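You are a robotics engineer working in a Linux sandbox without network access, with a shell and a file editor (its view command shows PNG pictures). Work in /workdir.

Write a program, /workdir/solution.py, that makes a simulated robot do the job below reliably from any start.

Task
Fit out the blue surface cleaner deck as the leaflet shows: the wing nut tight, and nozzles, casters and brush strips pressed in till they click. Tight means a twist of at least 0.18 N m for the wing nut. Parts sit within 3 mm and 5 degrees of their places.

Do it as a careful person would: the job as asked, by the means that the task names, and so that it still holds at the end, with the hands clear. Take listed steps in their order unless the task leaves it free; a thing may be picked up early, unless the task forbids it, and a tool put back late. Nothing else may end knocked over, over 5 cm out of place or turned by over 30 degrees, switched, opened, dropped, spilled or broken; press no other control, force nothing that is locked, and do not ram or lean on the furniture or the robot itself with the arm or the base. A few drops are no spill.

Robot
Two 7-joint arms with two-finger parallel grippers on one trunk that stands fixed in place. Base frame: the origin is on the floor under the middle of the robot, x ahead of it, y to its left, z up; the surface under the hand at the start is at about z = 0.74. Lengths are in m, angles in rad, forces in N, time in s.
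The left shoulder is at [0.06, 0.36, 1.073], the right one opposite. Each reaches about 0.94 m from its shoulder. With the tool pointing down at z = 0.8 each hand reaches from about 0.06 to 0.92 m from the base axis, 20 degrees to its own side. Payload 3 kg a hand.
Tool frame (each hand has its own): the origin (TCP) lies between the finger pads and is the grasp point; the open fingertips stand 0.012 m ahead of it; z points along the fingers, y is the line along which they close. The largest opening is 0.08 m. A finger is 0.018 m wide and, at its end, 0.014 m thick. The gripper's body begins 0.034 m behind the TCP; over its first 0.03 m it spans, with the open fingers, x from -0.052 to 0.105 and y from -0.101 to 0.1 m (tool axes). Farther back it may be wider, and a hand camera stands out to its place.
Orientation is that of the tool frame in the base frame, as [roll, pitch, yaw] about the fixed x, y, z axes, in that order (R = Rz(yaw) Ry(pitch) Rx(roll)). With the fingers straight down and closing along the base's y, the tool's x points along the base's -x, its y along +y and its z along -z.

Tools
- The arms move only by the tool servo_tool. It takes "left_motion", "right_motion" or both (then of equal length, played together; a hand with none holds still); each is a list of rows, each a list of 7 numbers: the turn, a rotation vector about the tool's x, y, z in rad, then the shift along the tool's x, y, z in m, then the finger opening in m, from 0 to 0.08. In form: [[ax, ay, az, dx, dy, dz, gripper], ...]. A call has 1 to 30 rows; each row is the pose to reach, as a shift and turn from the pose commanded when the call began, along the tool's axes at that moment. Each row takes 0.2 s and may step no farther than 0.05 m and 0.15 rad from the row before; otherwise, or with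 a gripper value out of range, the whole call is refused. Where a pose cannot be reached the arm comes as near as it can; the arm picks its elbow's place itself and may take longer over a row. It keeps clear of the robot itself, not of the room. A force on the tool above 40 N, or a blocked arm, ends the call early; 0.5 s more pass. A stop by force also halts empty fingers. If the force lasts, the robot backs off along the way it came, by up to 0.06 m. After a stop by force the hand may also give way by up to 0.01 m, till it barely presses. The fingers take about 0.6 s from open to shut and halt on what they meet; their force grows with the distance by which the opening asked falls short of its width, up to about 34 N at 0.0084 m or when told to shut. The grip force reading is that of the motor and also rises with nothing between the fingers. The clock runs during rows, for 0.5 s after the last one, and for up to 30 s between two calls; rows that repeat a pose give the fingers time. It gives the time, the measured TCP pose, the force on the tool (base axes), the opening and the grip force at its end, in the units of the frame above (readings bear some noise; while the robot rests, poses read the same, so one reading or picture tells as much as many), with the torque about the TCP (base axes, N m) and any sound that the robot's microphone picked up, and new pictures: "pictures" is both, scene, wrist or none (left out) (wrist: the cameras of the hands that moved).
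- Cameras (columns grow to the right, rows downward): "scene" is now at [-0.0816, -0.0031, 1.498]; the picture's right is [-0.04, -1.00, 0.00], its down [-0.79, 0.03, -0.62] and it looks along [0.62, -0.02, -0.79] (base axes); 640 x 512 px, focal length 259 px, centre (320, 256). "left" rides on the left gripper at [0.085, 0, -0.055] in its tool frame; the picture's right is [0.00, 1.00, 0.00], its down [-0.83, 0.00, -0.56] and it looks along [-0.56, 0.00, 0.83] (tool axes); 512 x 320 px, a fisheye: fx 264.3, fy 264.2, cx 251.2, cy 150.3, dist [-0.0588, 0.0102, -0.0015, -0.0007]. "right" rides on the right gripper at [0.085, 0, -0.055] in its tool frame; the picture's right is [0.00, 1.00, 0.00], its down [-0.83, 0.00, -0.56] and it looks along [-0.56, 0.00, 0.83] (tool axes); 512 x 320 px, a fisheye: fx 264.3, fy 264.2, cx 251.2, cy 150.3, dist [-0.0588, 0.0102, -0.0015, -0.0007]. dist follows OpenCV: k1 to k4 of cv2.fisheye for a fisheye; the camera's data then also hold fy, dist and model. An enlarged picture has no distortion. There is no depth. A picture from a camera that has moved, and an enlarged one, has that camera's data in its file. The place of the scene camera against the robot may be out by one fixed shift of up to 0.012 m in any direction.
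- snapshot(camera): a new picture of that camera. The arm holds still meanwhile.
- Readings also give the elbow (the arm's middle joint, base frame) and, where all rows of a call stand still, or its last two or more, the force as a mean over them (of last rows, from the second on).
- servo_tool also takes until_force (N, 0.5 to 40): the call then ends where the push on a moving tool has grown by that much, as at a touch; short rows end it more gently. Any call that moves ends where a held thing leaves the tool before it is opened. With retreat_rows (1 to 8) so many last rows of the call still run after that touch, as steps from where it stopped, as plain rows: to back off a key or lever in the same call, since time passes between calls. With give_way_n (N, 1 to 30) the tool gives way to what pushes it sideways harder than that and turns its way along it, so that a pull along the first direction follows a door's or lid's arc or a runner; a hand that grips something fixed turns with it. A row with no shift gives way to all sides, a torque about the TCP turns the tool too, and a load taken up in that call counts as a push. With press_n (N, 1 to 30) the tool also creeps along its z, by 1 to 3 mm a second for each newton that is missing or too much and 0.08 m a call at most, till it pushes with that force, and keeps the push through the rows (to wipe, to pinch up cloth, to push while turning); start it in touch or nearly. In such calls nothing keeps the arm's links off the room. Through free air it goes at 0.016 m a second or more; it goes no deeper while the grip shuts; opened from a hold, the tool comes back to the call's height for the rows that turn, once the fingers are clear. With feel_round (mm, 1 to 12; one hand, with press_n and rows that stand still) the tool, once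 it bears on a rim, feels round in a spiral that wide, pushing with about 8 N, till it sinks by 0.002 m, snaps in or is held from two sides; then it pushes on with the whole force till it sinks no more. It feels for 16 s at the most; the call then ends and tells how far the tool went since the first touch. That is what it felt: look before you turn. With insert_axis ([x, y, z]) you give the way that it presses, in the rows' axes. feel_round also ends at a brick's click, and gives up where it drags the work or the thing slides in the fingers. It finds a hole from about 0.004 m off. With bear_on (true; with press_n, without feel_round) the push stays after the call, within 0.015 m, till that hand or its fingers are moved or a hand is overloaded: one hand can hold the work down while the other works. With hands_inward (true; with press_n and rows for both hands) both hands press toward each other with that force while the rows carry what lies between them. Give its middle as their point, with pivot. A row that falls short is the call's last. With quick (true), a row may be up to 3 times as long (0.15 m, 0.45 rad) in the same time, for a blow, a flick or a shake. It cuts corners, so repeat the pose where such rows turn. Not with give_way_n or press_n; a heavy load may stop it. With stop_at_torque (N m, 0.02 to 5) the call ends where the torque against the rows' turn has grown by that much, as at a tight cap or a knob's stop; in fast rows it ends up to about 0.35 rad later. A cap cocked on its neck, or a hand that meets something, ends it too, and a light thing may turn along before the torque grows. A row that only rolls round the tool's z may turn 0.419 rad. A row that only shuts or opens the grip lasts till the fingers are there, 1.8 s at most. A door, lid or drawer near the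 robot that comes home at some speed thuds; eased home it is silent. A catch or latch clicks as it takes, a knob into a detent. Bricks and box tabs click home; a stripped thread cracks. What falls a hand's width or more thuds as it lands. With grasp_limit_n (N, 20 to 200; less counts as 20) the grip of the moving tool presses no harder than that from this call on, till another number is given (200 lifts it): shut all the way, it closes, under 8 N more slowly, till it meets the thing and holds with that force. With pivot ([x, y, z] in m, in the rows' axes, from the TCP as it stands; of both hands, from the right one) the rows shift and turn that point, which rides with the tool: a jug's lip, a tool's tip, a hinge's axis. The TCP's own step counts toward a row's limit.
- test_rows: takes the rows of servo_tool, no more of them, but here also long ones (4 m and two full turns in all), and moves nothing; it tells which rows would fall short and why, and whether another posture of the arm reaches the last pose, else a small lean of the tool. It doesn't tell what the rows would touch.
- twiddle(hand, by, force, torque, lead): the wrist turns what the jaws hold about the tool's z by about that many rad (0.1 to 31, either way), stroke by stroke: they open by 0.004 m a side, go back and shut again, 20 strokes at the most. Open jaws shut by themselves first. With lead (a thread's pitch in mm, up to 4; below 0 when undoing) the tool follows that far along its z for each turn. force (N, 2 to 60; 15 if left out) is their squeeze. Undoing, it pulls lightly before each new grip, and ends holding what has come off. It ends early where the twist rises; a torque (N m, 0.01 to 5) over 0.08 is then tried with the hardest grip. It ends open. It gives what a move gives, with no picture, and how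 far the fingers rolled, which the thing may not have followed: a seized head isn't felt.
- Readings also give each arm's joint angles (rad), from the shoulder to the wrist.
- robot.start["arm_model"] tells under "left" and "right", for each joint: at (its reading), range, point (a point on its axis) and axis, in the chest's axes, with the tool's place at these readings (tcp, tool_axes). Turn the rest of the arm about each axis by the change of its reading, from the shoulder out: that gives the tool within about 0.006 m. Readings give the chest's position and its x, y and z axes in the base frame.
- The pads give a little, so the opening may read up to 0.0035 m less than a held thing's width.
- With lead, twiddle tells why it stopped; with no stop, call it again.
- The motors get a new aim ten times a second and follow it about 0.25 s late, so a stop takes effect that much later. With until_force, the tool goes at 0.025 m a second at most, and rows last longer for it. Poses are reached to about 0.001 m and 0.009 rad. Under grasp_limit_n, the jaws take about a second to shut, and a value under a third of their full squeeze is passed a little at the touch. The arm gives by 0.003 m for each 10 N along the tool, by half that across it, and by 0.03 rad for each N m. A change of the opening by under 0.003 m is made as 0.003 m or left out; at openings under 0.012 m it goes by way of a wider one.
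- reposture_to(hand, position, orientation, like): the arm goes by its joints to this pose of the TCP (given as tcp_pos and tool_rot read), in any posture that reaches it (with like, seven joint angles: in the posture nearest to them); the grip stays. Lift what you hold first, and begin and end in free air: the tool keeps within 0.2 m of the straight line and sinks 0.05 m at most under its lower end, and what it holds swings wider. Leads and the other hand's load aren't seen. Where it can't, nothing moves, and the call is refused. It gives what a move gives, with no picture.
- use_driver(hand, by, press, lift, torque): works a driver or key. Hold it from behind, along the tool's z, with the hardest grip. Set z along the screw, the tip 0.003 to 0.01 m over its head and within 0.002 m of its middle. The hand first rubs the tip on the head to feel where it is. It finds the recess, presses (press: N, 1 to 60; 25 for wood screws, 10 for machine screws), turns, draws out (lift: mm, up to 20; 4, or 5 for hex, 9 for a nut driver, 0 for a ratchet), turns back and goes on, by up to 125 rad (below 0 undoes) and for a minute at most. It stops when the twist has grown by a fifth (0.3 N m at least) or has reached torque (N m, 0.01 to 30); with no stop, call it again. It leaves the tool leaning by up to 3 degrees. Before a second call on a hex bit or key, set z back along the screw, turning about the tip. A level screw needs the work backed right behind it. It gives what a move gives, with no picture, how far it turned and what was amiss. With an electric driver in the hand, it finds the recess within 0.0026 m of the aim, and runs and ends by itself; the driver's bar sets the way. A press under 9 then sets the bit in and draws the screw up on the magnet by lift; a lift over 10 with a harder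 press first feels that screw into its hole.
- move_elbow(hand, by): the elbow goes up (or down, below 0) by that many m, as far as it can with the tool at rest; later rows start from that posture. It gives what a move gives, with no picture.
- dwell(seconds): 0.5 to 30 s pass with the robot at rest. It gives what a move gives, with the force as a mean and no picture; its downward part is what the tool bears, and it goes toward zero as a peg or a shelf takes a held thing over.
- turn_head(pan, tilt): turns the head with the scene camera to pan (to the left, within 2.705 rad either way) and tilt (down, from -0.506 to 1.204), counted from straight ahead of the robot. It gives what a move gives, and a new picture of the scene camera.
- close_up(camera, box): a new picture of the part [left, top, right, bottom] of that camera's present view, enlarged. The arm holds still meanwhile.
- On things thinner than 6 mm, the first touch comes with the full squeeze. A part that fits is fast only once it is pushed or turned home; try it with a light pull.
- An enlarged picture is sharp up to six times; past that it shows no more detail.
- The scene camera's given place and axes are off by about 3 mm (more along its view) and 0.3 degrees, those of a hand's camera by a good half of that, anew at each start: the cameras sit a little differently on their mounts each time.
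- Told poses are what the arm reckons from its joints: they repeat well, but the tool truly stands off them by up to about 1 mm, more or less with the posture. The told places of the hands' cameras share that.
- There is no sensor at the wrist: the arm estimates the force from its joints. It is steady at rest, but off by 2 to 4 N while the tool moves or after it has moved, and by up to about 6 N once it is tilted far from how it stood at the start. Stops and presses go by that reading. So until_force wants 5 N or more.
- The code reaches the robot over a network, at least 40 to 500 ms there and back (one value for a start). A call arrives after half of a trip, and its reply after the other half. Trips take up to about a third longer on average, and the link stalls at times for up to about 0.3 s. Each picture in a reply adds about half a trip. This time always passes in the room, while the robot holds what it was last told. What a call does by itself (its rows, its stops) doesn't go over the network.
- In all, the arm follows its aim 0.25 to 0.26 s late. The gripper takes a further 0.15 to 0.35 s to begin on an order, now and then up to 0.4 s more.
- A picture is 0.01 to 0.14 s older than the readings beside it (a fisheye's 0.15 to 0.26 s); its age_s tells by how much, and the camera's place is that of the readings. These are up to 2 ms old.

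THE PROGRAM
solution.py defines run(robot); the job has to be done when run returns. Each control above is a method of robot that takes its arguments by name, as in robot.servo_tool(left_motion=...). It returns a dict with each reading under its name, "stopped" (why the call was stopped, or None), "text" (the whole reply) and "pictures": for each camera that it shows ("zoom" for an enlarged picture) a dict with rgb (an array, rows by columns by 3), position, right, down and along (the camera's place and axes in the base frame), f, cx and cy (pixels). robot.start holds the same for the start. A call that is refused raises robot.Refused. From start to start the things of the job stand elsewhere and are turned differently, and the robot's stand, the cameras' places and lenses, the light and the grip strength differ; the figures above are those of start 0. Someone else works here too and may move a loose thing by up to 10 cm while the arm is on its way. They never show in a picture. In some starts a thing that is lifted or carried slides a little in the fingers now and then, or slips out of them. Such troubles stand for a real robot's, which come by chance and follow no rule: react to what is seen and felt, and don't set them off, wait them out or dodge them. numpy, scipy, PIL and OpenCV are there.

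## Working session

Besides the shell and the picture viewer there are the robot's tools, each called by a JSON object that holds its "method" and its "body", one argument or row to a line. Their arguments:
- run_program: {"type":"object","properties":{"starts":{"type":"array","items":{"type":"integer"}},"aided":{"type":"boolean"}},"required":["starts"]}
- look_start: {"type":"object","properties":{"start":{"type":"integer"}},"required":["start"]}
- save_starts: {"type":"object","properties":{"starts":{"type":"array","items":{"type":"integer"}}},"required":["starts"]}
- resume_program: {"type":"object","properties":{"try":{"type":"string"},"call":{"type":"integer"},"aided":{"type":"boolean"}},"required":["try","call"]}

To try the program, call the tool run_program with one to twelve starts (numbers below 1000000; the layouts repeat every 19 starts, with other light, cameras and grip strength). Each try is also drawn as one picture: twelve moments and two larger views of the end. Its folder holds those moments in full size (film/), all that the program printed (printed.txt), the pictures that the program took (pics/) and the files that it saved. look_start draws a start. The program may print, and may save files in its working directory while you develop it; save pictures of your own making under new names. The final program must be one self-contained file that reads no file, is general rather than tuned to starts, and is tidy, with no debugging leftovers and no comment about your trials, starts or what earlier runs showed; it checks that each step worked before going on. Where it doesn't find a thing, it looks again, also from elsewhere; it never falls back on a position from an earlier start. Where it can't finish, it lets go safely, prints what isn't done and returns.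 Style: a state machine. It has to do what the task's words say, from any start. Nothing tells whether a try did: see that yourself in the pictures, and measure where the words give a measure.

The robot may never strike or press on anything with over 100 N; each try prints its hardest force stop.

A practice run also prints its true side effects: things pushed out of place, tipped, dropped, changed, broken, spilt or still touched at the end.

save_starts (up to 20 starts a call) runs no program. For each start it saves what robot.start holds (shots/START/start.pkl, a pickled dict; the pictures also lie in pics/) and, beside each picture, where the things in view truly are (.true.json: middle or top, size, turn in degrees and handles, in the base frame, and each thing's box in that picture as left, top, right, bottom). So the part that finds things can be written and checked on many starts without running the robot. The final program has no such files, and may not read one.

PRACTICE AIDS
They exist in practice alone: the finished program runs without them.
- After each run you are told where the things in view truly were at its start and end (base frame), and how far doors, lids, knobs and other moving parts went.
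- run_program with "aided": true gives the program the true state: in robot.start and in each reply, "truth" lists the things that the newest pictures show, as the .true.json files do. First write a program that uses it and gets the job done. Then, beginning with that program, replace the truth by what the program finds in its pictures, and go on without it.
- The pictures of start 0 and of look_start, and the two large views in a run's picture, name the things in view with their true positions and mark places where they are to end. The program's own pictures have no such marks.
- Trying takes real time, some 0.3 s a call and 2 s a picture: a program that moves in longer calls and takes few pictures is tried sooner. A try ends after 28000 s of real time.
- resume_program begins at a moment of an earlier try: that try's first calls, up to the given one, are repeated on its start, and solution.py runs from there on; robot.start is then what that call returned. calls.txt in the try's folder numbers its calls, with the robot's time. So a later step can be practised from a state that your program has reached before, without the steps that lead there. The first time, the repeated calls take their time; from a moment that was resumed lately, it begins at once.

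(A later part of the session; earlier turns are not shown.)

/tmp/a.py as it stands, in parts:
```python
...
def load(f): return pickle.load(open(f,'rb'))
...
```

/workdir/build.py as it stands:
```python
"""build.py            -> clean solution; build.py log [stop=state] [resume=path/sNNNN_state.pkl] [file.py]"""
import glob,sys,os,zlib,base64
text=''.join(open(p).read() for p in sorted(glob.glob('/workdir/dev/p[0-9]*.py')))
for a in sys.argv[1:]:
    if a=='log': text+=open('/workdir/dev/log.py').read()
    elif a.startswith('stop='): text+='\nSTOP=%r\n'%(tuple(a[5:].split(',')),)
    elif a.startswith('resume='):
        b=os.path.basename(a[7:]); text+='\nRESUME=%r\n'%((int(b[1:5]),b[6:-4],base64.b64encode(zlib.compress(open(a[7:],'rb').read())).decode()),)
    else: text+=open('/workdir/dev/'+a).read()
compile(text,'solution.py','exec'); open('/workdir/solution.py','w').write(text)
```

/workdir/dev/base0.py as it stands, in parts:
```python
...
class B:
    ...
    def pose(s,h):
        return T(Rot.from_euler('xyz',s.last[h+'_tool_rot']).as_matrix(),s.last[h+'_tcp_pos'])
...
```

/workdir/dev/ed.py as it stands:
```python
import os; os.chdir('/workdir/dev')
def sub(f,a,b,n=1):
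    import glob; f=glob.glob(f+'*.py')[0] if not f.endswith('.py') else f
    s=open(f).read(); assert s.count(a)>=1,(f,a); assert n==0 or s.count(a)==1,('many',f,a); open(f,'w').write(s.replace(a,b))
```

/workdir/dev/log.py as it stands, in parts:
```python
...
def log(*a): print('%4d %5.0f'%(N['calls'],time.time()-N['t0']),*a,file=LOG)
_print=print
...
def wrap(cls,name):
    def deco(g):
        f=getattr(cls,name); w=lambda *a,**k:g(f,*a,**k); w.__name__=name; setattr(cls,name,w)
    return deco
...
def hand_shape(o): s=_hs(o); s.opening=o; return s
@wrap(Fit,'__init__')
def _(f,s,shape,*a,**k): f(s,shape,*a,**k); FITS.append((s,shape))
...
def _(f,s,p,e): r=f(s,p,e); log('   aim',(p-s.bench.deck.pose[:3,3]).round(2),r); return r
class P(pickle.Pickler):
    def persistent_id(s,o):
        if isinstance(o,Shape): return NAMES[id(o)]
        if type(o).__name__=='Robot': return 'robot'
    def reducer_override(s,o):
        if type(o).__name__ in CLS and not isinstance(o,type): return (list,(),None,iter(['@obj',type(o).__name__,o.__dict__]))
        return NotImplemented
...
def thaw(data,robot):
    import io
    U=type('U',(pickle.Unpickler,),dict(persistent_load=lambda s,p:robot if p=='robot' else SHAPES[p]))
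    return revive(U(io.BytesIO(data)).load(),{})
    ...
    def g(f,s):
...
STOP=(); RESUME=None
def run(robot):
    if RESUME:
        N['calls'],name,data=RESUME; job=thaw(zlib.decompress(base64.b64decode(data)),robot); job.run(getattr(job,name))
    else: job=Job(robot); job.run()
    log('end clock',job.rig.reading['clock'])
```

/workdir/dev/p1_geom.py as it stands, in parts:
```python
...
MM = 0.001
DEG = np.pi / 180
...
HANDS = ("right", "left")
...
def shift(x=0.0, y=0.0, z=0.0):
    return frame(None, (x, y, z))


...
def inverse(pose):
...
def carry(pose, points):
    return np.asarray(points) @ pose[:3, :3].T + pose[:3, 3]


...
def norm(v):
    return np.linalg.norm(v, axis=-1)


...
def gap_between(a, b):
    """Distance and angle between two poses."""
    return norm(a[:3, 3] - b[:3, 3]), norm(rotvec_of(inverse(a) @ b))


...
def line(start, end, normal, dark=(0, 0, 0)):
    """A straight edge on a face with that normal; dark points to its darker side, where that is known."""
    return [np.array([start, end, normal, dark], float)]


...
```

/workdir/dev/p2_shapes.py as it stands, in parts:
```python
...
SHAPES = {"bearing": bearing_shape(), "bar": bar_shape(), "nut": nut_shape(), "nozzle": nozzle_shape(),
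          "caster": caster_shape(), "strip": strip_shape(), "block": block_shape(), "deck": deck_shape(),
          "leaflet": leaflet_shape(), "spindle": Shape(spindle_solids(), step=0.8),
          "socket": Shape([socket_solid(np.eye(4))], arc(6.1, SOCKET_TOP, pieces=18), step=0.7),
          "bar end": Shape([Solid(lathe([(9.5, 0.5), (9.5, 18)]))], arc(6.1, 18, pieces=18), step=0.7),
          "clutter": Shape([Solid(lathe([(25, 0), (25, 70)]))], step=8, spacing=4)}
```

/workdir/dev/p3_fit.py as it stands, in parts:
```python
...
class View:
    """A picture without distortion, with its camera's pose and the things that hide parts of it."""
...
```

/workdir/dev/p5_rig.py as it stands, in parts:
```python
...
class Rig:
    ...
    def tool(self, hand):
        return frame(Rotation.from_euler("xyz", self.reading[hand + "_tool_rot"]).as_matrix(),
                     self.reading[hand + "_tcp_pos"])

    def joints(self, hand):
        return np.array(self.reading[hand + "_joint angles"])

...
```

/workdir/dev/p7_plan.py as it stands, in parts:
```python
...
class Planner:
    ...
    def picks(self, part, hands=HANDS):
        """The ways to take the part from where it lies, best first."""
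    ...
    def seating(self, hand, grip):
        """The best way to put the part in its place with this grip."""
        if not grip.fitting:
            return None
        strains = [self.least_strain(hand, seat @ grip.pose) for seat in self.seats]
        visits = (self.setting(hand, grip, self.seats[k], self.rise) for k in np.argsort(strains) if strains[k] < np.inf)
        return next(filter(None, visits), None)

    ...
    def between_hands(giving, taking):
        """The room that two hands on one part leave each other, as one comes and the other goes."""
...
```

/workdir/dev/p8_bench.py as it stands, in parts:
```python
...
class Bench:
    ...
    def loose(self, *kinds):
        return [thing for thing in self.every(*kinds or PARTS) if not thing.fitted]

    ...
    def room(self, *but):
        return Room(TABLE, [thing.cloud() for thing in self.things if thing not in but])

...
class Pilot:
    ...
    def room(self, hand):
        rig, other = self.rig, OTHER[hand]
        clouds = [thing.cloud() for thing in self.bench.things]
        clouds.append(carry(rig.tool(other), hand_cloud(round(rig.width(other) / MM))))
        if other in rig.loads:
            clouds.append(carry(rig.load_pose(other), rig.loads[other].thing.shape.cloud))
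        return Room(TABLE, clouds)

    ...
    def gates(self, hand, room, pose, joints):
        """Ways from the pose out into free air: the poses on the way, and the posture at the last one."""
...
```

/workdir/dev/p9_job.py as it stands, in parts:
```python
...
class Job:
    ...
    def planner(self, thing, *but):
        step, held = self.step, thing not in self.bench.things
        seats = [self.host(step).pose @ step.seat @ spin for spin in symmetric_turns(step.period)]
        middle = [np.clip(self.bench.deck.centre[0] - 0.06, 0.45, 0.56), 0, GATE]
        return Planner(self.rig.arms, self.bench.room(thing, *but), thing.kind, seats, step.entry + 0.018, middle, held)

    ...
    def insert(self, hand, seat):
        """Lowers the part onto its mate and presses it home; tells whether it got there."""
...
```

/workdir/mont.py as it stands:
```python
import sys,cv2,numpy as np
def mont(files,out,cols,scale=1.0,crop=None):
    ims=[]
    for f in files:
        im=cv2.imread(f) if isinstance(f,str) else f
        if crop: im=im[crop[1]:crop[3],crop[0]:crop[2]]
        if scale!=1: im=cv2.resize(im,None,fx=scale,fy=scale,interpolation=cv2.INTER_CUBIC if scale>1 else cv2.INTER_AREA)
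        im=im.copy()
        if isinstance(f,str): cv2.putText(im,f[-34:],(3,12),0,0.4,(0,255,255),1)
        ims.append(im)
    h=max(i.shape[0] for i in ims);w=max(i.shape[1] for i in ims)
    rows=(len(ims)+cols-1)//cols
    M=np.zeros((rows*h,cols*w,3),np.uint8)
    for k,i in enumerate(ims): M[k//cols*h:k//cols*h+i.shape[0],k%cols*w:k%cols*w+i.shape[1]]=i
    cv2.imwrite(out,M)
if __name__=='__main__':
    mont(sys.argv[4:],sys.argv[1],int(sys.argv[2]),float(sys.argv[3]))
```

{"method": "run_program", "body": {
  "starts": [0,1]
}}

```text
start 0: the program crashed; ended at 82 s after 59 calls; force stops 0; side effects: sc bearing is still touched; picture: runs/028_start0/film.png
truly, at the start (base frame, m): ball bearing middle [0.351, -0.113, 0.744], turned 126.0 degrees; spray bar middle [0.569, -0.439, 0.749], turned 0.0 degrees; wing nut middle [0.401, -0.32, 0.747], turned -104.0 degrees; cleaner nozzle middle [0.668, -0.521, 0.75], turned 29.0 degrees; cleaner nozzle middle [0.345, -0.249, 0.75], turned 151.0 degrees; stem caster middle [0.699, -0.168, 0.753], turned 82.0 degrees; stem caster middle [0.401, -0.412, 0.753], turned -102.0 degrees; stem caster middle [0.564, -0.251, 0.753], turned -111.0 degrees; stem caster middle [0.536, -0.506, 0.753], turned -33.0 degrees; brush strip middle [0.415, 0.113, 0.758], turned -3.0 degrees; brush strip middle [0.514, 0.182, 0.758], turned -3.0 degrees; brush strip middle [0.51, 0.238, 0.758], turned 0.0 degrees; brush strip middle [0.526, 0.368, 0.758], turned -3.0 degrees; cleaner deck middle [0.515, -0.07, 0.79], turned -90.0 degrees; parts block middle [0.545, -0.325, 0.751], turned -90.0 degrees
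truly, at the end (base frame, m): ball bearing middle [0.334, -0.118, 0.8], turned 125.0 degrees; spray bar middle [0.569, -0.439, 0.749], turned 0.0 degrees; wing nut middle [0.401, -0.32, 0.747], turned -104.0 degrees; cleaner nozzle middle [0.668, -0.521, 0.75], turned 29.0 degrees; cleaner nozzle middle [0.345, -0.249, 0.75], turned 151.0 degrees; stem caster middle [0.699, -0.168, 0.753], turned 82.0 degrees; stem caster middle [0.401, -0.412, 0.753], turned -102.0 degrees; stem caster middle [0.564, -0.251, 0.753], turned -111.0 degrees; stem caster middle [0.536, -0.506, 0.753], turned -33.0 degrees; brush strip middle [0.415, 0.113, 0.758], turned -3.0 degrees; brush strip middle [0.514, 0.182, 0.758], turned -3.0 degrees; brush strip middle [0.51, 0.238, 0.758], turned 0.0 degrees; brush strip middle [0.526, 0.368, 0.758], turned -3.0 degrees; cleaner deck middle [0.515, -0.07, 0.79], turned -90.0 degrees; parts block middle [0.545, -0.325, 0.751], turned -90.0 degrees
pick: there is less room at the bearing than it seemed
Traceback (most recent call last):
  File "solution.py", line 2245, in run
    else: job=Job(robot); job.run()
                          ~~~~~~~^^
  File "solution.py", line 1709, in run
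    state = state()
  File "solution.py", line 2169, in <lambda>
    f=getattr(cls,name); w=lambda *a,**k:g(f,*a,**k); w.__name__=name; setattr(cls,name,w)
                                         ~^^^^^^^^^^
  File "solution.py", line 2237, in g
    try: return f(s)
                ~^^^
  File "solution.py", line 1964, in pick
    self.measure_load(hand)
    ~~~~~~~~~~~~~~~~~^^^^^^
  File "solution.py", line 2169, in <lambda>
    f=getattr(cls,name); w=lambda *a,**k:g(f,*a,**k); w.__name__=name; setattr(cls,name,w)
                                         ~^^^^^^^^^^
  File "solution.py", line 2201, in _
    A=s.rig.load_pose(h); T=inverse(s.rig.tool(h)); r=f(s,h,*a); B=s.rig.load_pose(h); c=s.rig.loads[h].thing.shape.centre
                                                      ~^^^^^^^^
  File "solution.py", line 1784, in measure_load
    return np.any(np.greater(gap_between(tool @ inverse(before), tool @ inverse(fit.pose)), (99, 8 * DEG))
                  ^^^^^^^^^^^^^^^^^^^^^^^^^^^^^^^^^^^^^^^^^^^^^^^^^^^^^^^^^^^^^^^^^^^^^^^^^^^^^^^^^^^^^^^^
ValueError: The truth value of an array with more than one element is ambiguous. Use a.any() or a.all()

start 1: the program crashed; ended at 96 s after 55 calls; force stops 0; side effects: sc bearing is still touched; picture: runs/028_start1/film.png
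truly, at the start (base frame, m): ball bearing middle [0.356, -0.334, 0.744], turned -69.0 degrees; spray bar middle [0.552, -0.438, 0.749], turned -160.0 degrees; wing nut middle [0.324, -0.455, 0.747], turned 77.0 degrees; cleaner nozzle middle [0.415, -0.423, 0.75], turned -177.0 degrees; cleaner nozzle middle [0.291, -0.288, 0.75], turned -30.0 degrees; stem caster middle [0.671, -0.199, 0.753], turned -35.0 degrees; stem caster middle [0.732, -0.295, 0.753], turned 112.0 degrees; stem caster middle [0.382, -0.189, 0.753], turned 91.0 degrees; stem caster middle [0.27, -0.182, 0.753], turned 23.0 degrees; brush strip middle [0.398, 0.415, 0.758], turned 1.0 degrees; brush strip middle [0.469, 0.21, 0.758], turned 176.0 degrees; brush strip middle [0.46, 0.288, 0.758], turned 0.0 degrees; brush strip middle [0.46, 0.338, 0.758], turned 0.0 degrees; leaflet middle [0.749, 0.08, 0.873], turned -99.0 degrees; cleaner deck middle [0.465, -0.02, 0.79], turned -90.0 degrees; parts block middle [0.495, -0.275, 0.751], turned -90.0 degrees
truly, at the end (base frame, m): ball bearing middle [0.355, -0.335, 0.805], turned -69.0 degrees; spray bar middle [0.552, -0.438, 0.749], turned -160.0 degrees; wing nut middle [0.324, -0.455, 0.747], turned 77.0 degrees; cleaner nozzle middle [0.415, -0.423, 0.75], turned -177.0 degrees; cleaner nozzle middle [0.291, -0.288, 0.75], turned -30.0 degrees; stem caster middle [0.671, -0.199, 0.753], turned -35.0 degrees; stem caster middle [0.732, -0.295, 0.753], turned 112.0 degrees; stem caster middle [0.382, -0.189, 0.753], turned 91.0 degrees; stem caster middle [0.27, -0.182, 0.753], turned 23.0 degrees; brush strip middle [0.398, 0.415, 0.758], turned 1.0 degrees; brush strip middle [0.469, 0.21, 0.758], turned 176.0 degrees; brush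 strip middle [0.46, 0.288, 0.758], turned 0.0 degrees; brush strip middle [0.46, 0.338, 0.758], turned 0.0 degrees; parts block middle [0.495, -0.275, 0.751], turned -90.0 degrees; cleaner deck middle [0.465, -0.02, 0.79], turned -90.0 degrees
Traceback (most recent call last):
  File "solution.py", line 2245, in run
    else: job=Job(robot); job.run()
                          ~~~~~~~^^
  File "solution.py", line 1709, in run
    state = state()
  File "solution.py", line 2169, in <lambda>
    f=getattr(cls,name); w=lambda *a,**k:g(f,*a,**k); w.__name__=name; setattr(cls,name,w)
                                         ~^^^^^^^^^^
  File "solution.py", line 2237, in g
    try: return f(s)
                ~^^^
  File "solution.py", line 1964, in pick
    self.measure_load(hand)
    ~~~~~~~~~~~~~~~~~^^^^^^
  File "solution.py", line 2169, in <lambda>
    f=getattr(cls,name); w=lambda *a,**k:g(f,*a,**k); w.__name__=name; setattr(cls,name,w)
                                         ~^^^^^^^^^^
  File "solution.py", line 2201, in _
    A=s.rig.load_pose(h); T=inverse(s.rig.tool(h)); r=f(s,h,*a); B=s.rig.load_pose(h); c=s.rig.loads[h].thing.shape.centre
                                                      ~^^^^^^^^
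  File "solution.py", line 1784, in measure_load
    return np.any(np.greater(gap_between(tool @ inverse(before), tool @ inverse(fit.pose)), (99, 8 * DEG))
                  ^^^^^^^^^^^^^^^^^^^^^^^^^^^^^^^^^^^^^^^^^^^^^^^^^^^^^^^^^^^^^^^^^^^^^^^^^^^^^^^^^^^^^^^^
ValueError: The truth value of an array with more than one element is ambiguous. Use a.any() or a.all()
```

```bash
cd /workdir/dev; python - <<'E'
from ed import *
sub('p9','''        return np.any(np.greater(gap_between(tool @ inverse(before), tool @ inverse(fit.pose)), (99, 8 * DEG))
                      or norm(carry(before, shape.centre) - carry(fit.pose, shape.centre)) > 4 * MM)
''','''        distance, angle = gap_between(before @ shift(*shape.centre), fit.pose @ shift(*shape.centre))
        return distance > 4 * MM or angle > 8 * DEG
''')
sub('log.py','''def run(robot):
    if RESUME:''','''def run(robot):
    try: run2(robot)
    except Exception as e:
        log(traceback.format_exc()); tb=[f for f in traceback.extract_tb(e.__traceback__) if f.name not in('_','g','<lambda>')]
        _print('CRASH',repr(e)[:150],[(f.name,f.lineno) for f in tb[-3:]],tb[-1].line[:120])
def run2(robot):
    if RESUME:''')
E
cd ..; python build.py log
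```

```text
(no output)
```

{"method": "run_program", "body": {
  "starts": [0,1]
}}

```text
start 0: the program ran to its end; ended at 325 s after 188 calls; force stops 0; side effects: none; picture: runs/029_start0/film.png
truly, at the start (base frame, m): ball bearing middle [0.351, -0.113, 0.744], turned 126.0 degrees; spray bar middle [0.569, -0.439, 0.749], turned 0.0 degrees; wing nut middle [0.401, -0.32, 0.747], turned -104.0 degrees; cleaner nozzle middle [0.668, -0.521, 0.75], turned 29.0 degrees; cleaner nozzle middle [0.345, -0.249, 0.75], turned 151.0 degrees; stem caster middle [0.699, -0.168, 0.753], turned 82.0 degrees; stem caster middle [0.401, -0.412, 0.753], turned -102.0 degrees; stem caster middle [0.564, -0.251, 0.753], turned -111.0 degrees; stem caster middle [0.536, -0.506, 0.753], turned -33.0 degrees; brush strip middle [0.415, 0.113, 0.758], turned -3.0 degrees; brush strip middle [0.514, 0.182, 0.758], turned -3.0 degrees; brush strip middle [0.51, 0.238, 0.758], turned 0.0 degrees; brush strip middle [0.526, 0.368, 0.758], turned -3.0 degrees; cleaner deck middle [0.515, -0.07, 0.79], turned -90.0 degrees; parts block middle [0.545, -0.325, 0.751], turned -90.0 degrees
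truly, at the end (base frame, m): ball bearing middle [0.515, -0.07, 0.796], turned 140.0 degrees; spray bar middle [0.515, -0.07, 0.81], turned -90.0 degrees; wing nut middle [0.703, -0.134, 0.747], turned 4.0 degrees; cleaner nozzle middle [0.668, -0.521, 0.75], turned 29.0 degrees; cleaner nozzle middle [0.345, -0.249, 0.75], turned 151.0 degrees; stem caster middle [0.698, -0.167, 0.753], turned 81.0 degrees; stem caster middle [0.401, -0.412, 0.753], turned -102.0 degrees; stem caster middle [0.564, -0.251, 0.753], turned -111.0 degrees; stem caster middle [0.536, -0.506, 0.753], turned -33.0 degrees; brush strip middle [0.415, 0.113, 0.758], turned -3.0 degrees; brush strip middle [0.514, 0.182, 0.758], turned -3.0 degrees; brush strip middle [0.51, 0.238, 0.758], turned 0.0 degrees; brush strip middle [0.526, 0.368, 0.758], turned -3.0 degrees; pressure knob middle [0.54, 0.63, 0.825], turned -90.0 degrees; new piston middle [0.48, 0.465, 0.772], turned -90.0 degrees; piston collar middle [0.48, 0.465, 0.747], turned -90.0 degrees
pick: the fingers did not get hold of the bearing
pick: the bearing is not where it was
bearing fitted
bar fitted
pick: the right hand did not get where it was sent
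hand_over: the nut has slipped out of the right hand
pick: the fingers did not get hold of the nut
not done: nut, nozzle, nozzle, caster, caster, caster, caster, strip, strip, strip, strip

start 1: the program ran to its end; ended at 240 s after 108 calls; force stops 0; side effects: none; picture: runs/029_start1/film.png
truly, at the start (base frame, m): ball bearing middle [0.356, -0.334, 0.744], turned -69.0 degrees; spray bar middle [0.552, -0.438, 0.749], turned -160.0 degrees; wing nut middle [0.324, -0.455, 0.747], turned 77.0 degrees; cleaner nozzle middle [0.415, -0.423, 0.75], turned -177.0 degrees; cleaner nozzle middle [0.291, -0.288, 0.75], turned -30.0 degrees; stem caster middle [0.671, -0.199, 0.753], turned -35.0 degrees; stem caster middle [0.732, -0.295, 0.753], turned 112.0 degrees; stem caster middle [0.382, -0.189, 0.753], turned 91.0 degrees; stem caster middle [0.27, -0.182, 0.753], turned 23.0 degrees; brush strip middle [0.398, 0.415, 0.758], turned 1.0 degrees; brush strip middle [0.469, 0.21, 0.758], turned 176.0 degrees; brush strip middle [0.46, 0.288, 0.758], turned 0.0 degrees; brush strip middle [0.46, 0.338, 0.758], turned 0.0 degrees; leaflet middle [0.749, 0.08, 0.873], turned -99.0 degrees; cleaner deck middle [0.465, -0.02, 0.79], turned -90.0 degrees; parts block middle [0.495, -0.275, 0.751], turned -90.0 degrees
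truly, at the end (base frame, m): ball bearing middle [0.464, -0.019, 0.796], turned -91.0 degrees; spray bar middle [0.465, -0.019, 0.81], turned -90.0 degrees; wing nut middle [0.324, -0.455, 0.747], turned 77.0 degrees; cleaner nozzle middle [0.415, -0.423, 0.75], turned -177.0 degrees; cleaner nozzle middle [0.291, -0.288, 0.75], turned -30.0 degrees; stem caster middle [0.671, -0.199, 0.753], turned -35.0 degrees; stem caster middle [0.732, -0.295, 0.753], turned 112.0 degrees; stem caster middle [0.382, -0.189, 0.753], turned 91.0 degrees; stem caster middle [0.27, -0.182, 0.753], turned 23.0 degrees; brush strip middle [0.398, 0.415, 0.758], turned 1.0 degrees; brush strip middle [0.469, 0.21, 0.758], turned 176.0 degrees; brush strip middle [0.46, 0.288, 0.758], turned 0.0 degrees; brush strip middle [0.46, 0.338, 0.758], turned 0.0 degrees; pressure knob middle [0.49, 0.68, 0.825], turned -90.0 degrees; new piston middle [0.43, 0.515, 0.772], turned -90.0 degrees; piston collar middle [0.43, 0.515, 0.747], turned -90.0 degrees
pick: the bearing is not where it was
bearing fitted
bar fitted
pick: the right arm finds no clear way
pick: the right arm finds no clear way
pick: the right arm finds no clear way
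pick: the right arm finds no clear way
pick: the right arm finds no clear way
pick: the right arm finds no clear way
pick: the right arm finds no clear way
pick: the right arm finds no clear way
pick: the right arm finds no clear way
pick: the right arm finds no clear way
pick: the right arm finds no clear way
pick: the right arm finds no clear way
pick: the right arm finds no clear way
not done: nut, nozzle, nozzle, caster, caster, caster, caster, strip, strip, strip, strip
```

```bash
cd /workdir/runs; awk '/== next_step/{f=1} f' 029_start0/log.txt | cut -c1-175 | awk '$1<=75 || ($1>=105 && $1<=150) || $1>165' | sed 's/  */ /g' | head -130
```

```text
 49 93 == next_step
 49 93 == choose
 49 97 == pick bearing left tilt 30 cost 0.8 at [0.35, -0.113, 0.756] spot [0.0, 0.0, 5.0] w 32 
 50 100 repos l dt 9.4 [0.3203, -0.122, 0.9801] F [-1.1, 1.7, 1.4] Tz 0.04 w 0.0801 j7 -1.112 
 51 101 servo l dt 1.8 [0.3202, -0.1226, 0.8074] F [1.1, 1.8, 1.5] Tz -0.03 w 0.0801 j7 -0.749 
 52 102 view 52 bearing 0.83/0.83/1.00 [ 0.35 -0.114 0.745]
 53 103 servo l dt 1.9 [0.339, -0.1166, 0.7753] F [0.9, 2.9, 0.5] Tz -0.02 w 0.0479 j7 -0.719 
 54 104 servo l {'until_force': 10} dt 1.7 [0.3499, -0.1137, 0.7559] F [-0.5, 1.5, 1.3] Tz 0.01 w 0.0479 j7 -0.691 
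 55 105 servo l dt 1.6 [0.3499, -0.1137, 0.756] F [-0.6, 1.3, 1.5] Tz 0.01 w 0.0 j7 -0.691 
 56 106 servo l dt 1.4 [0.3499, -0.1137, 0.756] F [-0.6, 1.4, 1.6] Tz 0.02 w 0.0485 j7 -0.691 
 57 106 servo l dt 1.7 [0.3213, -0.1228, 0.8081] F [-0.9, 2.4, 1.3] Tz -0.13 w 0.0485 j7 -0.747 
 57 106 ## pick: the fingers did not get hold of the bearing
 57 106 == recover
 57 106 == choose
 57 110 == pick bearing left tilt 31 cost 0.9 at [0.35, -0.114, 0.756] spot [0.0, 0.0, 5.0] w 32 
 58 112 servo l dt 5.4 [0.3197, -0.1076, 0.8081] F [1.0, 1.2, 1.2] Tz -0.02 w 0.0485 j7 -0.932 
 59 113 servo l dt 1.2 [0.3196, -0.1077, 0.8076] F [-0.5, 0.6, 1.2] Tz 0.01 w 0.0801 j7 -0.932 
 60 114 - bearing [ 0.35 -0.114 0.744]
 60 114 view 60 bearing 0.00/0.00/1.00 [ 0.35 -0.114 0.745]
 61 116 servo l dt 2.8 [0.3191, -0.1074, 0.9802] F [-0.8, 2.3, 1.3] Tz -0.15 w 0.0801 j7 -1.545 
 62 117 repos l dt 3.2 [0.3807, 0.55, 1.0801] F [0.7, 2.1, -0.6] Tz 0.04 w 0.0801 j7 -0.517 
 63 119 servo l dt 1.8 [0.3795, 0.55, 1.08] F [0.6, 1.2, -0.8] Tz -0.04 w 0.0801 j7 -0.51 
 64 120 repos r dt 3.2 [0.3709, -0.0809, 0.9802] F [0.7, 0.9, -0.5] Tz -0.03 w 0.0801 j7 -0.159 
 65 121 servo r dt 1.1 [0.3691, -0.0801, 0.9731] F [2.2, 0.3, 0.0] Tz -0.18 w 0.0801 j7 -0.148 
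 65 121 aim [-0.16 -0.04 -0. ] right
 67 125 + bearing [ 0.332 -0.021 0.744] yaw 1 z [ 0. -0. 1.]
 67 125 view 66 leaflet 0.00/0.00/0.00 [ 0.853 -0.018 0.873]
 67 125 view 67 bearing 0.74/0.74/1.00 caster 0.17/0.25/1.00 [ 0.332 -0.021 0.745]
 67 125 ## pick: the bearing is not where it was
 67 125 == recover
 67 125 == choose
 67 127 == pick bearing left tilt 0 cost 0.0 at [0.332, -0.021, 0.754] spot [0.0, 0.0, 5.0] w 32 
 68 130 servo r dt 6.3 [0.3692, -0.0801, 0.9791] F [0.8, 1.1, -2.1] Tz 0.01 w 0.0801 j7 -0.155 
 69 131 repos r dt 2.9 [0.3807, -0.5496, 1.0804] F [-0.6, 1.5, -0.5] Tz -0.18 w 0.0801 j7 -0.513 
 70 132 servo r dt 1.7 [0.3795, -0.5507, 1.0792] F [-0.4, 1.2, 0.6] Tz -0.04 w 0.0801 j7 -0.508 
 71 134 repos l dt 2.9 [0.4751, 0.2757, 1.0362] F [0.6, 3.4, -1.5] Tz 0.1 w 0.0801 j7 -1.494 
 72 135 repos l dt 2.3 [0.3315, -0.0206, 0.9798] F [1.4, 1.4, -0.7] Tz -0.07 w 0.0801 j7 -2.489 
 73 136 servo l dt 1.8 [0.3321, -0.0204, 0.8134] F [0.6, 0.8, -0.1] Tz 0.02 w 0.0801 j7 -2.279 
 74 137 view 74 bearing 0.47/0.47/0.59 [ 0.333 -0.021 0.745]
 75 138 servo l dt 1.9 [0.3321, -0.0205, 0.7762] F [1.9, 1.1, 1.0] Tz -0.02 w 0.0479 j7 -2.152 
 105 181 REFUSED reposture_to it found no way there; nothing moved
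 105 181 repos r dt 0.0 [0.4222, -0.4192, 0.9806] F [-1.8, 1.3, -1.5] Tz -0.21 w 0.0258 j7 1.031 
 106 182 REFUSED reposture_to it found no way there; nothing moved
 106 182 repos r dt 0.0 [0.4222, -0.4192, 0.9806] F [-1.8, 1.3, -1.5] Tz -0.21 w 0.0258 j7 1.031 
 107 183 repos r dt 1.8 [0.528, -0.3739, 1.0475] F [-1.7, 1.6, -1.4] Tz -0.22 w 0.0258 j7 0.768 
 108 183 REFUSED reposture_to it found no way there; nothing moved
 108 183 repos r dt 0.0 [0.528, -0.3739, 1.0475] F [-1.7, 1.6, -1.4] Tz -0.22 w 0.0258 j7 0.768 
 109 186 servo r dt 2.1 [0.5882, -0.2831, 1.0999] F [-1.2, 0.5, -0.5] Tz -0.23 w 0.0258 j7 0.529 
 110 187 repos r dt 1.3 [0.6005, -0.178, 1.1142] F [-1.9, -0.9, -1.8] Tz -0.16 w 0.0258 j7 0.291 
 111 188 repos r dt 1.2 [0.578, -0.0927, 1.0879] F [-0.9, 0.2, -0.7] Tz -0.21 w 0.0258 j7 0.052 
 112 189 repos r dt 1.3 [0.5429, -0.0512, 1.0418] F [0.3, -0.2, -1.3] Tz -0.12 w 0.0258 j7 -0.202 
 113 191 repos r dt 1.3 [0.517, -0.0497, 1.0] F [0.1, 1.9, -1.1] Tz -0.18 w 0.0258 j7 -0.452 
 114 192 repos r dt 1.3 [0.5145, -0.0705, 0.9799] F [-0.1, 2.6, -1.6] Tz -0.03 w 0.0258 j7 -0.703 
 115 193 servo r dt 1.4 [0.5147, -0.0712, 0.8661] F [0.8, 1.5, -1.6] Tz 0.02 w 0.0258 j7 -0.602 
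 116 194 in hand [-0.5 -0. 0.2] [0.4 1. 0.3]
 117 195 seat moved [0. 0.5 0. ]
 117 195 view 116 bar 0.76/0.76/0.54 [ 0.515 -0.07 0.857]
 117 195 view 117 spindle 0.82/0.82/0.23 [ 0.515 -0.07 0.808]
 118 197 servo r dt 1.8 [0.515, -0.0701, 0.8508] F [0.0, 1.9, -2.0] Tz 0.0 w 0.0258 j7 -0.609 
 118 197 over 31.1 [-0.3 0.4] [-0. -0.2 -0. ]
 119 199 servo r {'until_force': 7} dt 2.1 [0.5152, -0.0695, 0.8182] F [-0.1, 1.6, 2.3] Tz -0.04 w 0.0258 j7 -0.583 
 119 199 over -1.5 [-0.9 0.6] [-0. -0.3 -0. ]
 119 199 over -1.5 [-0.9 0.6] [-0. -0.3 -0. ]
 119 199 over -1.5 [-0.9 0.6] [-0. -0.3 -0. ]
 120 201 servo r {'press_n': 8} dt 1.9 [0.5154, -0.0695, 0.8181] F [-1.1, 0.0, 7.4] Tz -0.02 w 0.0258 j7 -0.581 
 121 203 servo r dt 2.4 [0.5153, -0.0695, 0.8181] F [0.1, 0.9, 2.2] Tz -0.02 w 0.0359 j7 -0.583 
 122 204 servo r dt 1.4 [0.5144, -0.0499, 0.8561] F [0.3, 1.6, -0.3] Tz -0.01 w 0.0359 j7 -0.599 
 123 205 ## bar fitted
 123 205 view 123 bar 0.72/0.72/0.89 [ 0.515 -0.07 0.811]
 123 205 == next_step
 123 205 == choose
 123 208 == make_room
 123 209 == pick nut right tilt 15 cost 0.4 at [0.401, -0.32, 0.756] spot [0.0, 0.0, 10.0] w 40 aside
 124 212 servo r dt 6.5 [0.5148, -0.05, 0.9803] F [0.9, 1.4, -1.2] Tz 0.09 w 0.0359 j7 -0.689 
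 125 213 repos r dt 2.2 [0.4157, -0.3245, 0.98] F [1.8, 2.4, 0.9] Tz 0.03 w 0.0359 j7 0.305 
 126 214 servo r dt 1.8 [0.4161, -0.3248, 0.814] F [-0.4, 1.1, 0.2] Tz 0.01 w 0.0359 j7 0.087 
 127 215 servo r dt 1.8 [0.4158, -0.3249, 0.814] F [-0.4, 1.2, 0.3] Tz 0.05 w 0.0801 j7 0.087 
 128 216 view 128 nut 0.91/0.91/1.00 [ 0.402 -0.32 0.747]
 129 217 servo r dt 1.9 [0.4073, -0.3218, 0.7773] F [0.2, 1.5, 0.7] Tz -0.1 w 0.0559 j7 0.026 
 130 218 servo r {'until_force': 10} dt 1.7 [0.4008, -0.3191, 0.7557] F [1.5, 0.1, 1.9] Tz 0.03 w 0.0559 j7 -0.035 
 131 220 servo r dt 1.7 [0.4008, -0.3191, 0.7556] F [1.5, 0.1, 1.9] Tz 0.03 w 0.0384 j7 -0.035 
 131 220 - nut [ 0.402 -0.32 0.747]
 132 221 servo r dt 1.8 [0.4097, -0.3227, 0.8147] F [0.1, 1.8, -0.7] Tz -0.06 w 0.0384 j7 0.098 
 132 221 == lay_down
 133 229 servo r dt 5.6 [0.4097, -0.3229, 0.9803] F [-0.2, 1.3, -0.6] Tz -0.08 w 0.0384 j7 0.318 
 134 232 repos r dt 2.9 [0.7314, -0.3303, 0.9803] F [-0.2, 1.5, -0.9] Tz 0.1 w 0.0384 j7 -0.23 
 135 234 servo r dt 1.8 [0.7312, -0.3302, 0.8059] F [-0.2, 0.4, -0.7] Tz -0.11 w 0.0384 j7 -0.225 
 136 235 servo r dt 1.0 [0.7309, -0.3302, 0.7705] F [0.1, 1.0, -0.8] Tz 0.12 w 0.0384 j7 -0.216 
 137 236 servo r {'until_force': 6} dt 1.6 [0.7309, -0.3305, 0.7556] F [0.1, 1.2, 1.6] Tz 0.03 w 0.0384 j7 -0.216 stopped in row 2 (right hand): the force on the tool
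 138 237 servo r dt 1.3 [0.731, -0.3305, 0.7556] F [0.1, 1.2, 1.7] Tz 0.03 w 0.0505 j7 -0.216 
 139 238 servo r dt 1.6 [0.7463, -0.3268, 0.8135] F [0.9, 0.8, 0.0] Tz -0.11 w 0.0505 j7 -0.216 
 139 238 - nut [ 0.732 -0.331 0.747]
 140 240 servo r dt 2.2 [0.7461, -0.3271, 0.9804] F [0.7, 1.1, -0.3] Tz 0.09 w 0.0505 j7 -0.225 
 141 241 repos r dt 1.6 [0.7521, -0.2976, 0.9798] F [1.4, 1.5, 0.0] Tz -0.09 w 0.0505 j7 -0.817 
 142 242 servo r dt 1.0 [0.7516, -0.2974, 0.9732] F [1.9, 1.3, 0.7] Tz -0.08 w 0.0505 j7 -0.815 
 143 243 servo r dt 1.2 [0.7516, -0.2974, 0.9732] F [1.9, 1.2, 0.9] Tz -0.06 w 0.0801 j7 -0.813 
 143 243 aim [ 0.22 -0.26 -0. ] right
 146 248 + nut [ 0.732 -0.332 0.747] yaw 107 z [-0. -1. -0.]
 146 248 view 144 leaflet 0.32/0.77/0.26 bar 0.24/0.26/0.86 [ 0.852 -0.016 0.873]
 146 248 view 145 nut 0.72/0.72/1.00 [ 0.732 -0.332 0.748]
 146 248 view 146 bar 0.17/0.20/0.88 [ 0.759 -0.254 0.753]
 146 248 == choose
 146 250 == pick nut right tilt 22 cost 0.5 at [0.732, -0.332, 0.756] spot [0.0, 0.0, 10.0] w 40 
 147 254 servo r dt 6.4 [0.7517, -0.2976, 0.9801] F [1.5, 2.1, -2.7] Tz -0.06 w 0.0801 j7 -0.82 
 148 255 repos r dt 2.4 [0.7511, -0.308, 0.9678] F [1.3, 1.7, 0.3] Tz -0.09 w 0.0801 j7 -2.035 
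 149 257 repos r dt 2.5 [0.7538, -0.3255, 0.9793] F [0.6, 1.8, 0.0] Tz -0.05 w 0.0801 j7 -3.248 
 150 258 servo r dt 1.8 [0.7544, -0.3263, 0.8118] F [0.2, 1.3, 0.2] Tz 0.05 w 0.0801 j7 -3.196 
 166 280 servo r {'until_force': 10} dt 1.7 [0.7309, -0.3297, 0.7538] F [-0.5, 0.7, 1.9] Tz 0.01 w 0.0315 j7 1.349 
 167 281 servo r dt 1.2 [0.7309, -0.3297, 0.7539] F [-0.4, 0.6, 1.9] Tz 0.0 w 0.0134 j7 1.349 
 167 281 - nut [ 0.728 -0.331 0.748]
 168 283 servo r dt 1.8 [0.7303, -0.3304, 0.8136] F [-0.6, 1.9, -0.9] Tz -0.03 w 0.0134 j7 1.36 
 169 284 in hand [ 0. -0.2 -0. ] [-0.4 -3.8 -3.2]
 169 284 view 169 nut 0.69/0.69/0.85 [ 0.727 -0.332 0.807]
 169 284 == route
 169 285 == hand_over cost 4.1 spot [0.0, 0.0, 14.0] w 40
 170 288 servo r dt 3.2 [0.7306, -0.3302, 0.9805] F [-0.1, 1.6, -0.6] Tz -0.1 w 0.0134 j7 1.349 
 171 290 repos r dt 2.0 [0.6952, -0.2312, 0.9852] F [-1.0, 1.8, 0.0] Tz -0.06 w 0.0 j7 0.496 stopped (right hand): the held thing left the tool; the commanded pose i
 171 290 ## hand_over: the nut has slipped out of the right hand
 171 290 == recover
 171 290 == choose
 171 290 == search
 172 291 servo r dt 2.4 [0.717, -0.2589, 0.9726] F [0.2, 0.6, 0.5] Tz -0.07 w 0.0 j7 0.916 
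 173 292 servo r dt 1.4 [0.717, -0.2589, 0.9726] F [0.2, 0.8, 0.5] Tz -0.05 w 0.0799 j7 0.916 
 173 292 aim [ 0.18 -0.15 -0. ] right
 176 297 + nut [ 0.702 -0.134 0.747] yaw 179 z [-0. -1. 0.]
 176 297 view 174 leaflet 0.60/1.00/0.30 bar 0.22/0.27/0.67 [ 0.852 -0.019 0.873]
 176 297 view 175 nut 0.67/0.67/1.00 [ 0.702 -0.134 0.748]
 176 297 view 176 bar 0.24/0.28/0.54 [ 0.613 -0.164 0.753]
 176 297 == choose
 176 298 == make_room
```

```bash
cd /workdir/dev; cat > off.py <<'E'
import glob,os,sys,pickle,time
_cwd=os.getcwd(); os.makedirs('/tmp/off',exist_ok=True); os.chdir('/tmp/off')
for _f in sorted(glob.glob('/workdir/dev/p[0-9]*.py')): exec(compile(open(_f).read(),_f,'exec'))
_src=open('/workdir/dev/log.py').read()
exec(_src[:_src.index('@wrap(Fit')]); exec(_src[_src.index('class P('):_src.index('STATES=')])
print=_print; os.chdir(_cwd); sys.path.insert(0,'/workdir')
from mont import mont
class Robot:
    class Refused(Exception): pass
def state(run,n):
    f=sorted(glob.glob(f'/workdir/runs/{run}*/s{n:04d}_*.pkl' if isinstance(n,int) else f'/workdir/runs/{run}*/s{n}*.pkl'),key=os.path.getmtime)[-1]; return thaw(open(f,'rb').read(),Robot())
def getview(run,n):
    d=pickle.load(open(glob.glob(f'/workdir/runs/{run}*/v{n:04d}.pkl')[0],'rb')); d['rgb']=cv2.imdecode(d['png'],1)
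    v=View(d,d['pose'],[(SHAPES[s] if isinstance(s,str) else hand_shape(s),p) for s,p in d['screens']]); v.fits=d['fits']; return v
E
cat > ../vs.py <<'E'
import sys,glob,cv2
from mont import mont
run=sys.argv[1]; ims=[cv2.imread(glob.glob(f'/workdir/runs/{run}*/v{int(n):04d}.jpg')[0]) for n in sys.argv[2:]]
ims=[cv2.resize(i,(512,512)) for i in ims]; mont(ims,'/workdir/v/a.png',min(4,len(ims)),.8 if len(ims)>3 else 1)
E
python - <<'E'
exec(open('/workdir/dev/off.py').read())
j=state('029_start0','0123_choose'); th=j.bench.loose('nut')[0]; P=j.planner(th); t=time.time(); picks=P.picks(th.pose); print(len(picks),time.time()-t)
print('fitting',len(P.fitting),[(round(g.awkwardness,1),[bool(P.seating(h,g)) for h in HANDS]) for g in P.fitting[:12]])
for p in picks[:40]:
    rooms=[P.between_hands(p.grip,g) for g in P.fitting]
    print(p.hand,'%.1f'%p.cost,(p.grip.spot/MM).round(),round(p.grip.width/MM),p.grip.pose[:3,2].round(2),p.grip.pose[:3,0].round(2),'best room %.1f'%(max(rooms)/MM),sum(r>0 for r in rooms))
j=state('029_start1','0108_pick'); v=j.visit; h=v.hand; R=j.pilot.room(h)
print(v.tool[:3].round(2),v.joints,len(list(j.pilot.gates(h,R,j.rig.tool(h),j.rig.joints(h)))),len(list(j.pilot.gates(h,R,v.hover,v.joints))),j.rig.joints(h))
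E
```

```text
23 0.6358935832977295
fitting 28 [(np.float64(0.0), [True, True]), (np.float64(0.0), [True, True]), (np.float64(0.3), [True, True]), (np.float64(0.3), [True, True]), (np.float64(0.5), [True, True]), (np.float64(0.5), [True, True]), (np.float64(0.5), [True, True]), (np.float64(0.5), [True, True]), (np.float64(0.8), [True, True]), (np.float64(0.8), [True, True]), (np.float64(0.8), [True, True]), (np.float64(0.8), [True, True])]
right 0.4 [ 0.  0. 10.] 40 [0.   0.97 0.26] [ 0.   -0.26  0.97] best room -4.0 0
right 0.4 [ 0.  0. 10.] 40 [0.   0.92 0.38] [-0.   -0.38  0.92] best room -6.5 0
right 0.4 [ 0.  0. 10.] 40 [0.   0.97 0.26] [-0.    0.26 -0.97] best room -3.6 0
right 0.5 [ 0.  0. 10.] 40 [0.   0.87 0.5 ] [ 0.   -0.5   0.87] best room -6.3 0
right 0.6 [ 0.  0. 10.] 40 [0.   0.99 0.13] [ 0.   -0.13  0.99] best room -4.9 0
right 0.6 [ 0.  0. 10.] 40 [0.   0.99 0.13] [-0.    0.13 -0.99] best room -5.8 0
right 0.7 [ 0.  0. 14.] 40 [0.   0.97 0.26] [ 0.   -0.26  0.97] best room -5.8 0
right 0.7 [ 0.  0. 14.] 40 [0.   0.97 0.26] [-0.    0.26 -0.97] best room -5.8 0
left 0.7 [ 0.  0. 10.] 40 [ 0.    0.99 -0.13] [-0.   -0.13 -0.99] best room -6.5 0
left 0.7 [ 0.  0. 10.] 40 [ 0.    0.99 -0.13] [0.   0.13 0.99] best room -6.5 0
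left 0.8 [ 0.  0. 10.] 40 [ 0.  1. -0.] [-0. -0. -1.] best room -5.5 0
left 0.8 [ 0.  0. 10.] 40 [ 0.  1. -0.] [0. 0. 1.] best room -5.5 0
right 0.8 [ 0.  0. 14.] 40 [0.   0.87 0.5 ] [ 0.   -0.5   0.87] best room -4.4 0
right 0.8 [ 0.  0. 10.] 40 [ 0.  1. -0.] [0. 0. 1.] best room -5.5 0
right 0.9 [ 0.  0. 10.] 40 [ 0.  1. -0.] [-0. -0. -1.] best room -5.5 0
right 1.0 [ 0.  0. 10.] 40 [ 0.    0.99 -0.13] [-0.   -0.13 -0.99] best room -6.5 0
left 1.0 [ 0.  0. 10.] 40 [0.   0.99 0.13] [ 0.   -0.13  0.99] best room -4.9 0
left 1.0 [ 0.  0. 10.] 40 [0.   0.99 0.13] [-0.    0.13 -0.99] best room -5.8 0
left 1.1 [ 0.  0. 14.] 40 [ 0.  1. -0.] [0. 0. 1.] best room -5.5 0
left 1.1 [ 0.  0. 14.] 40 [ 0.  1. -0.] [-0. -0. -1.] best room -5.5 0
right 1.1 [ 0.  0. 10.] 40 [ 0.    0.99 -0.13] [0.   0.13 0.99] best room -6.5 0
right 1.2 [ 0.  0. 14.] 40 [ 0.  1. -0.] [0. 0. 1.] best room -5.5 0
right 1.2 [ 0.  0. 14.] 40 [ 0.  1. -0.] [-0. -0. -1.] best room -5.5 0Traceback (most recent call last):
  File "<stdin>", line 7, in <module>
  File "<string>", line 11, in state
IndexError: list index out of range
```

```bash
cd /workdir; ls; wc -l dev/*.py; cat build.py
```

```text
build.py
dev
mont.py
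pics
runs
shots
solution.py
start0
v
vs.py
    48 dev/base0.py
    12 dev/col.py
    14 dev/dbg.py
     4 dev/ed.py
   109 dev/exp0.py
    30 dev/exp1.py
    21 dev/exp1_keep.py
    60 dev/exp2.py
    16 dev/exp3.py
    14 dev/feas.py
    67 dev/feas2.py
     1 dev/lay0.py
    11 dev/layout.py
     3 dev/load.py
   117 dev/log.py
    15 dev/maps.py
    23 dev/meas.py
    16 dev/mktruth.py
    14 dev/off.py
   239 dev/p1_geom.py
   125 dev/p2_shapes.py
   177 dev/p3_fit.py
   120 dev/p3_more.py
   107 dev/p4_arm.py
   146 dev/p5_rig.py
   168 dev/p6_room.py
   258 dev/p7_plan.py
   318 dev/p8_bench.py
   476 dev/p9_job.py
    20 dev/rect.py
    13 dev/resume3.py
    10 dev/sv.py
    30 dev/t_id.py
    31 dev/t_wide.py
    11 dev/truthworld.py
  2844 total
"""build.py            -> clean solution; build.py log [stop=state] [resume=path/sNNNN_state.pkl] [file.py]"""
import glob,sys,os,zlib,base64
text=''.join(open(p).read() for p in sorted(glob.glob('/workdir/dev/p[0-9]*.py')))
for a in sys.argv[1:]:
    if a=='log': text+=open('/workdir/dev/log.py').read()
    elif a.startswith('stop='): text+='\nSTOP=%r\n'%(tuple(a[5:].split(',')),)
    elif a.startswith('resume='):
        b=os.path.basename(a[7:]); text+='\nRESUME=%r\n'%((int(b[1:5]),b[6:-4],base64.b64encode(zlib.compress(open(a[7:],'rb').read())).decode()),)
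    else: text+=open('/workdir/dev/'+a).read()
compile(text,'solution.py','exec'); open('/workdir/solution.py','w').write(text)
```

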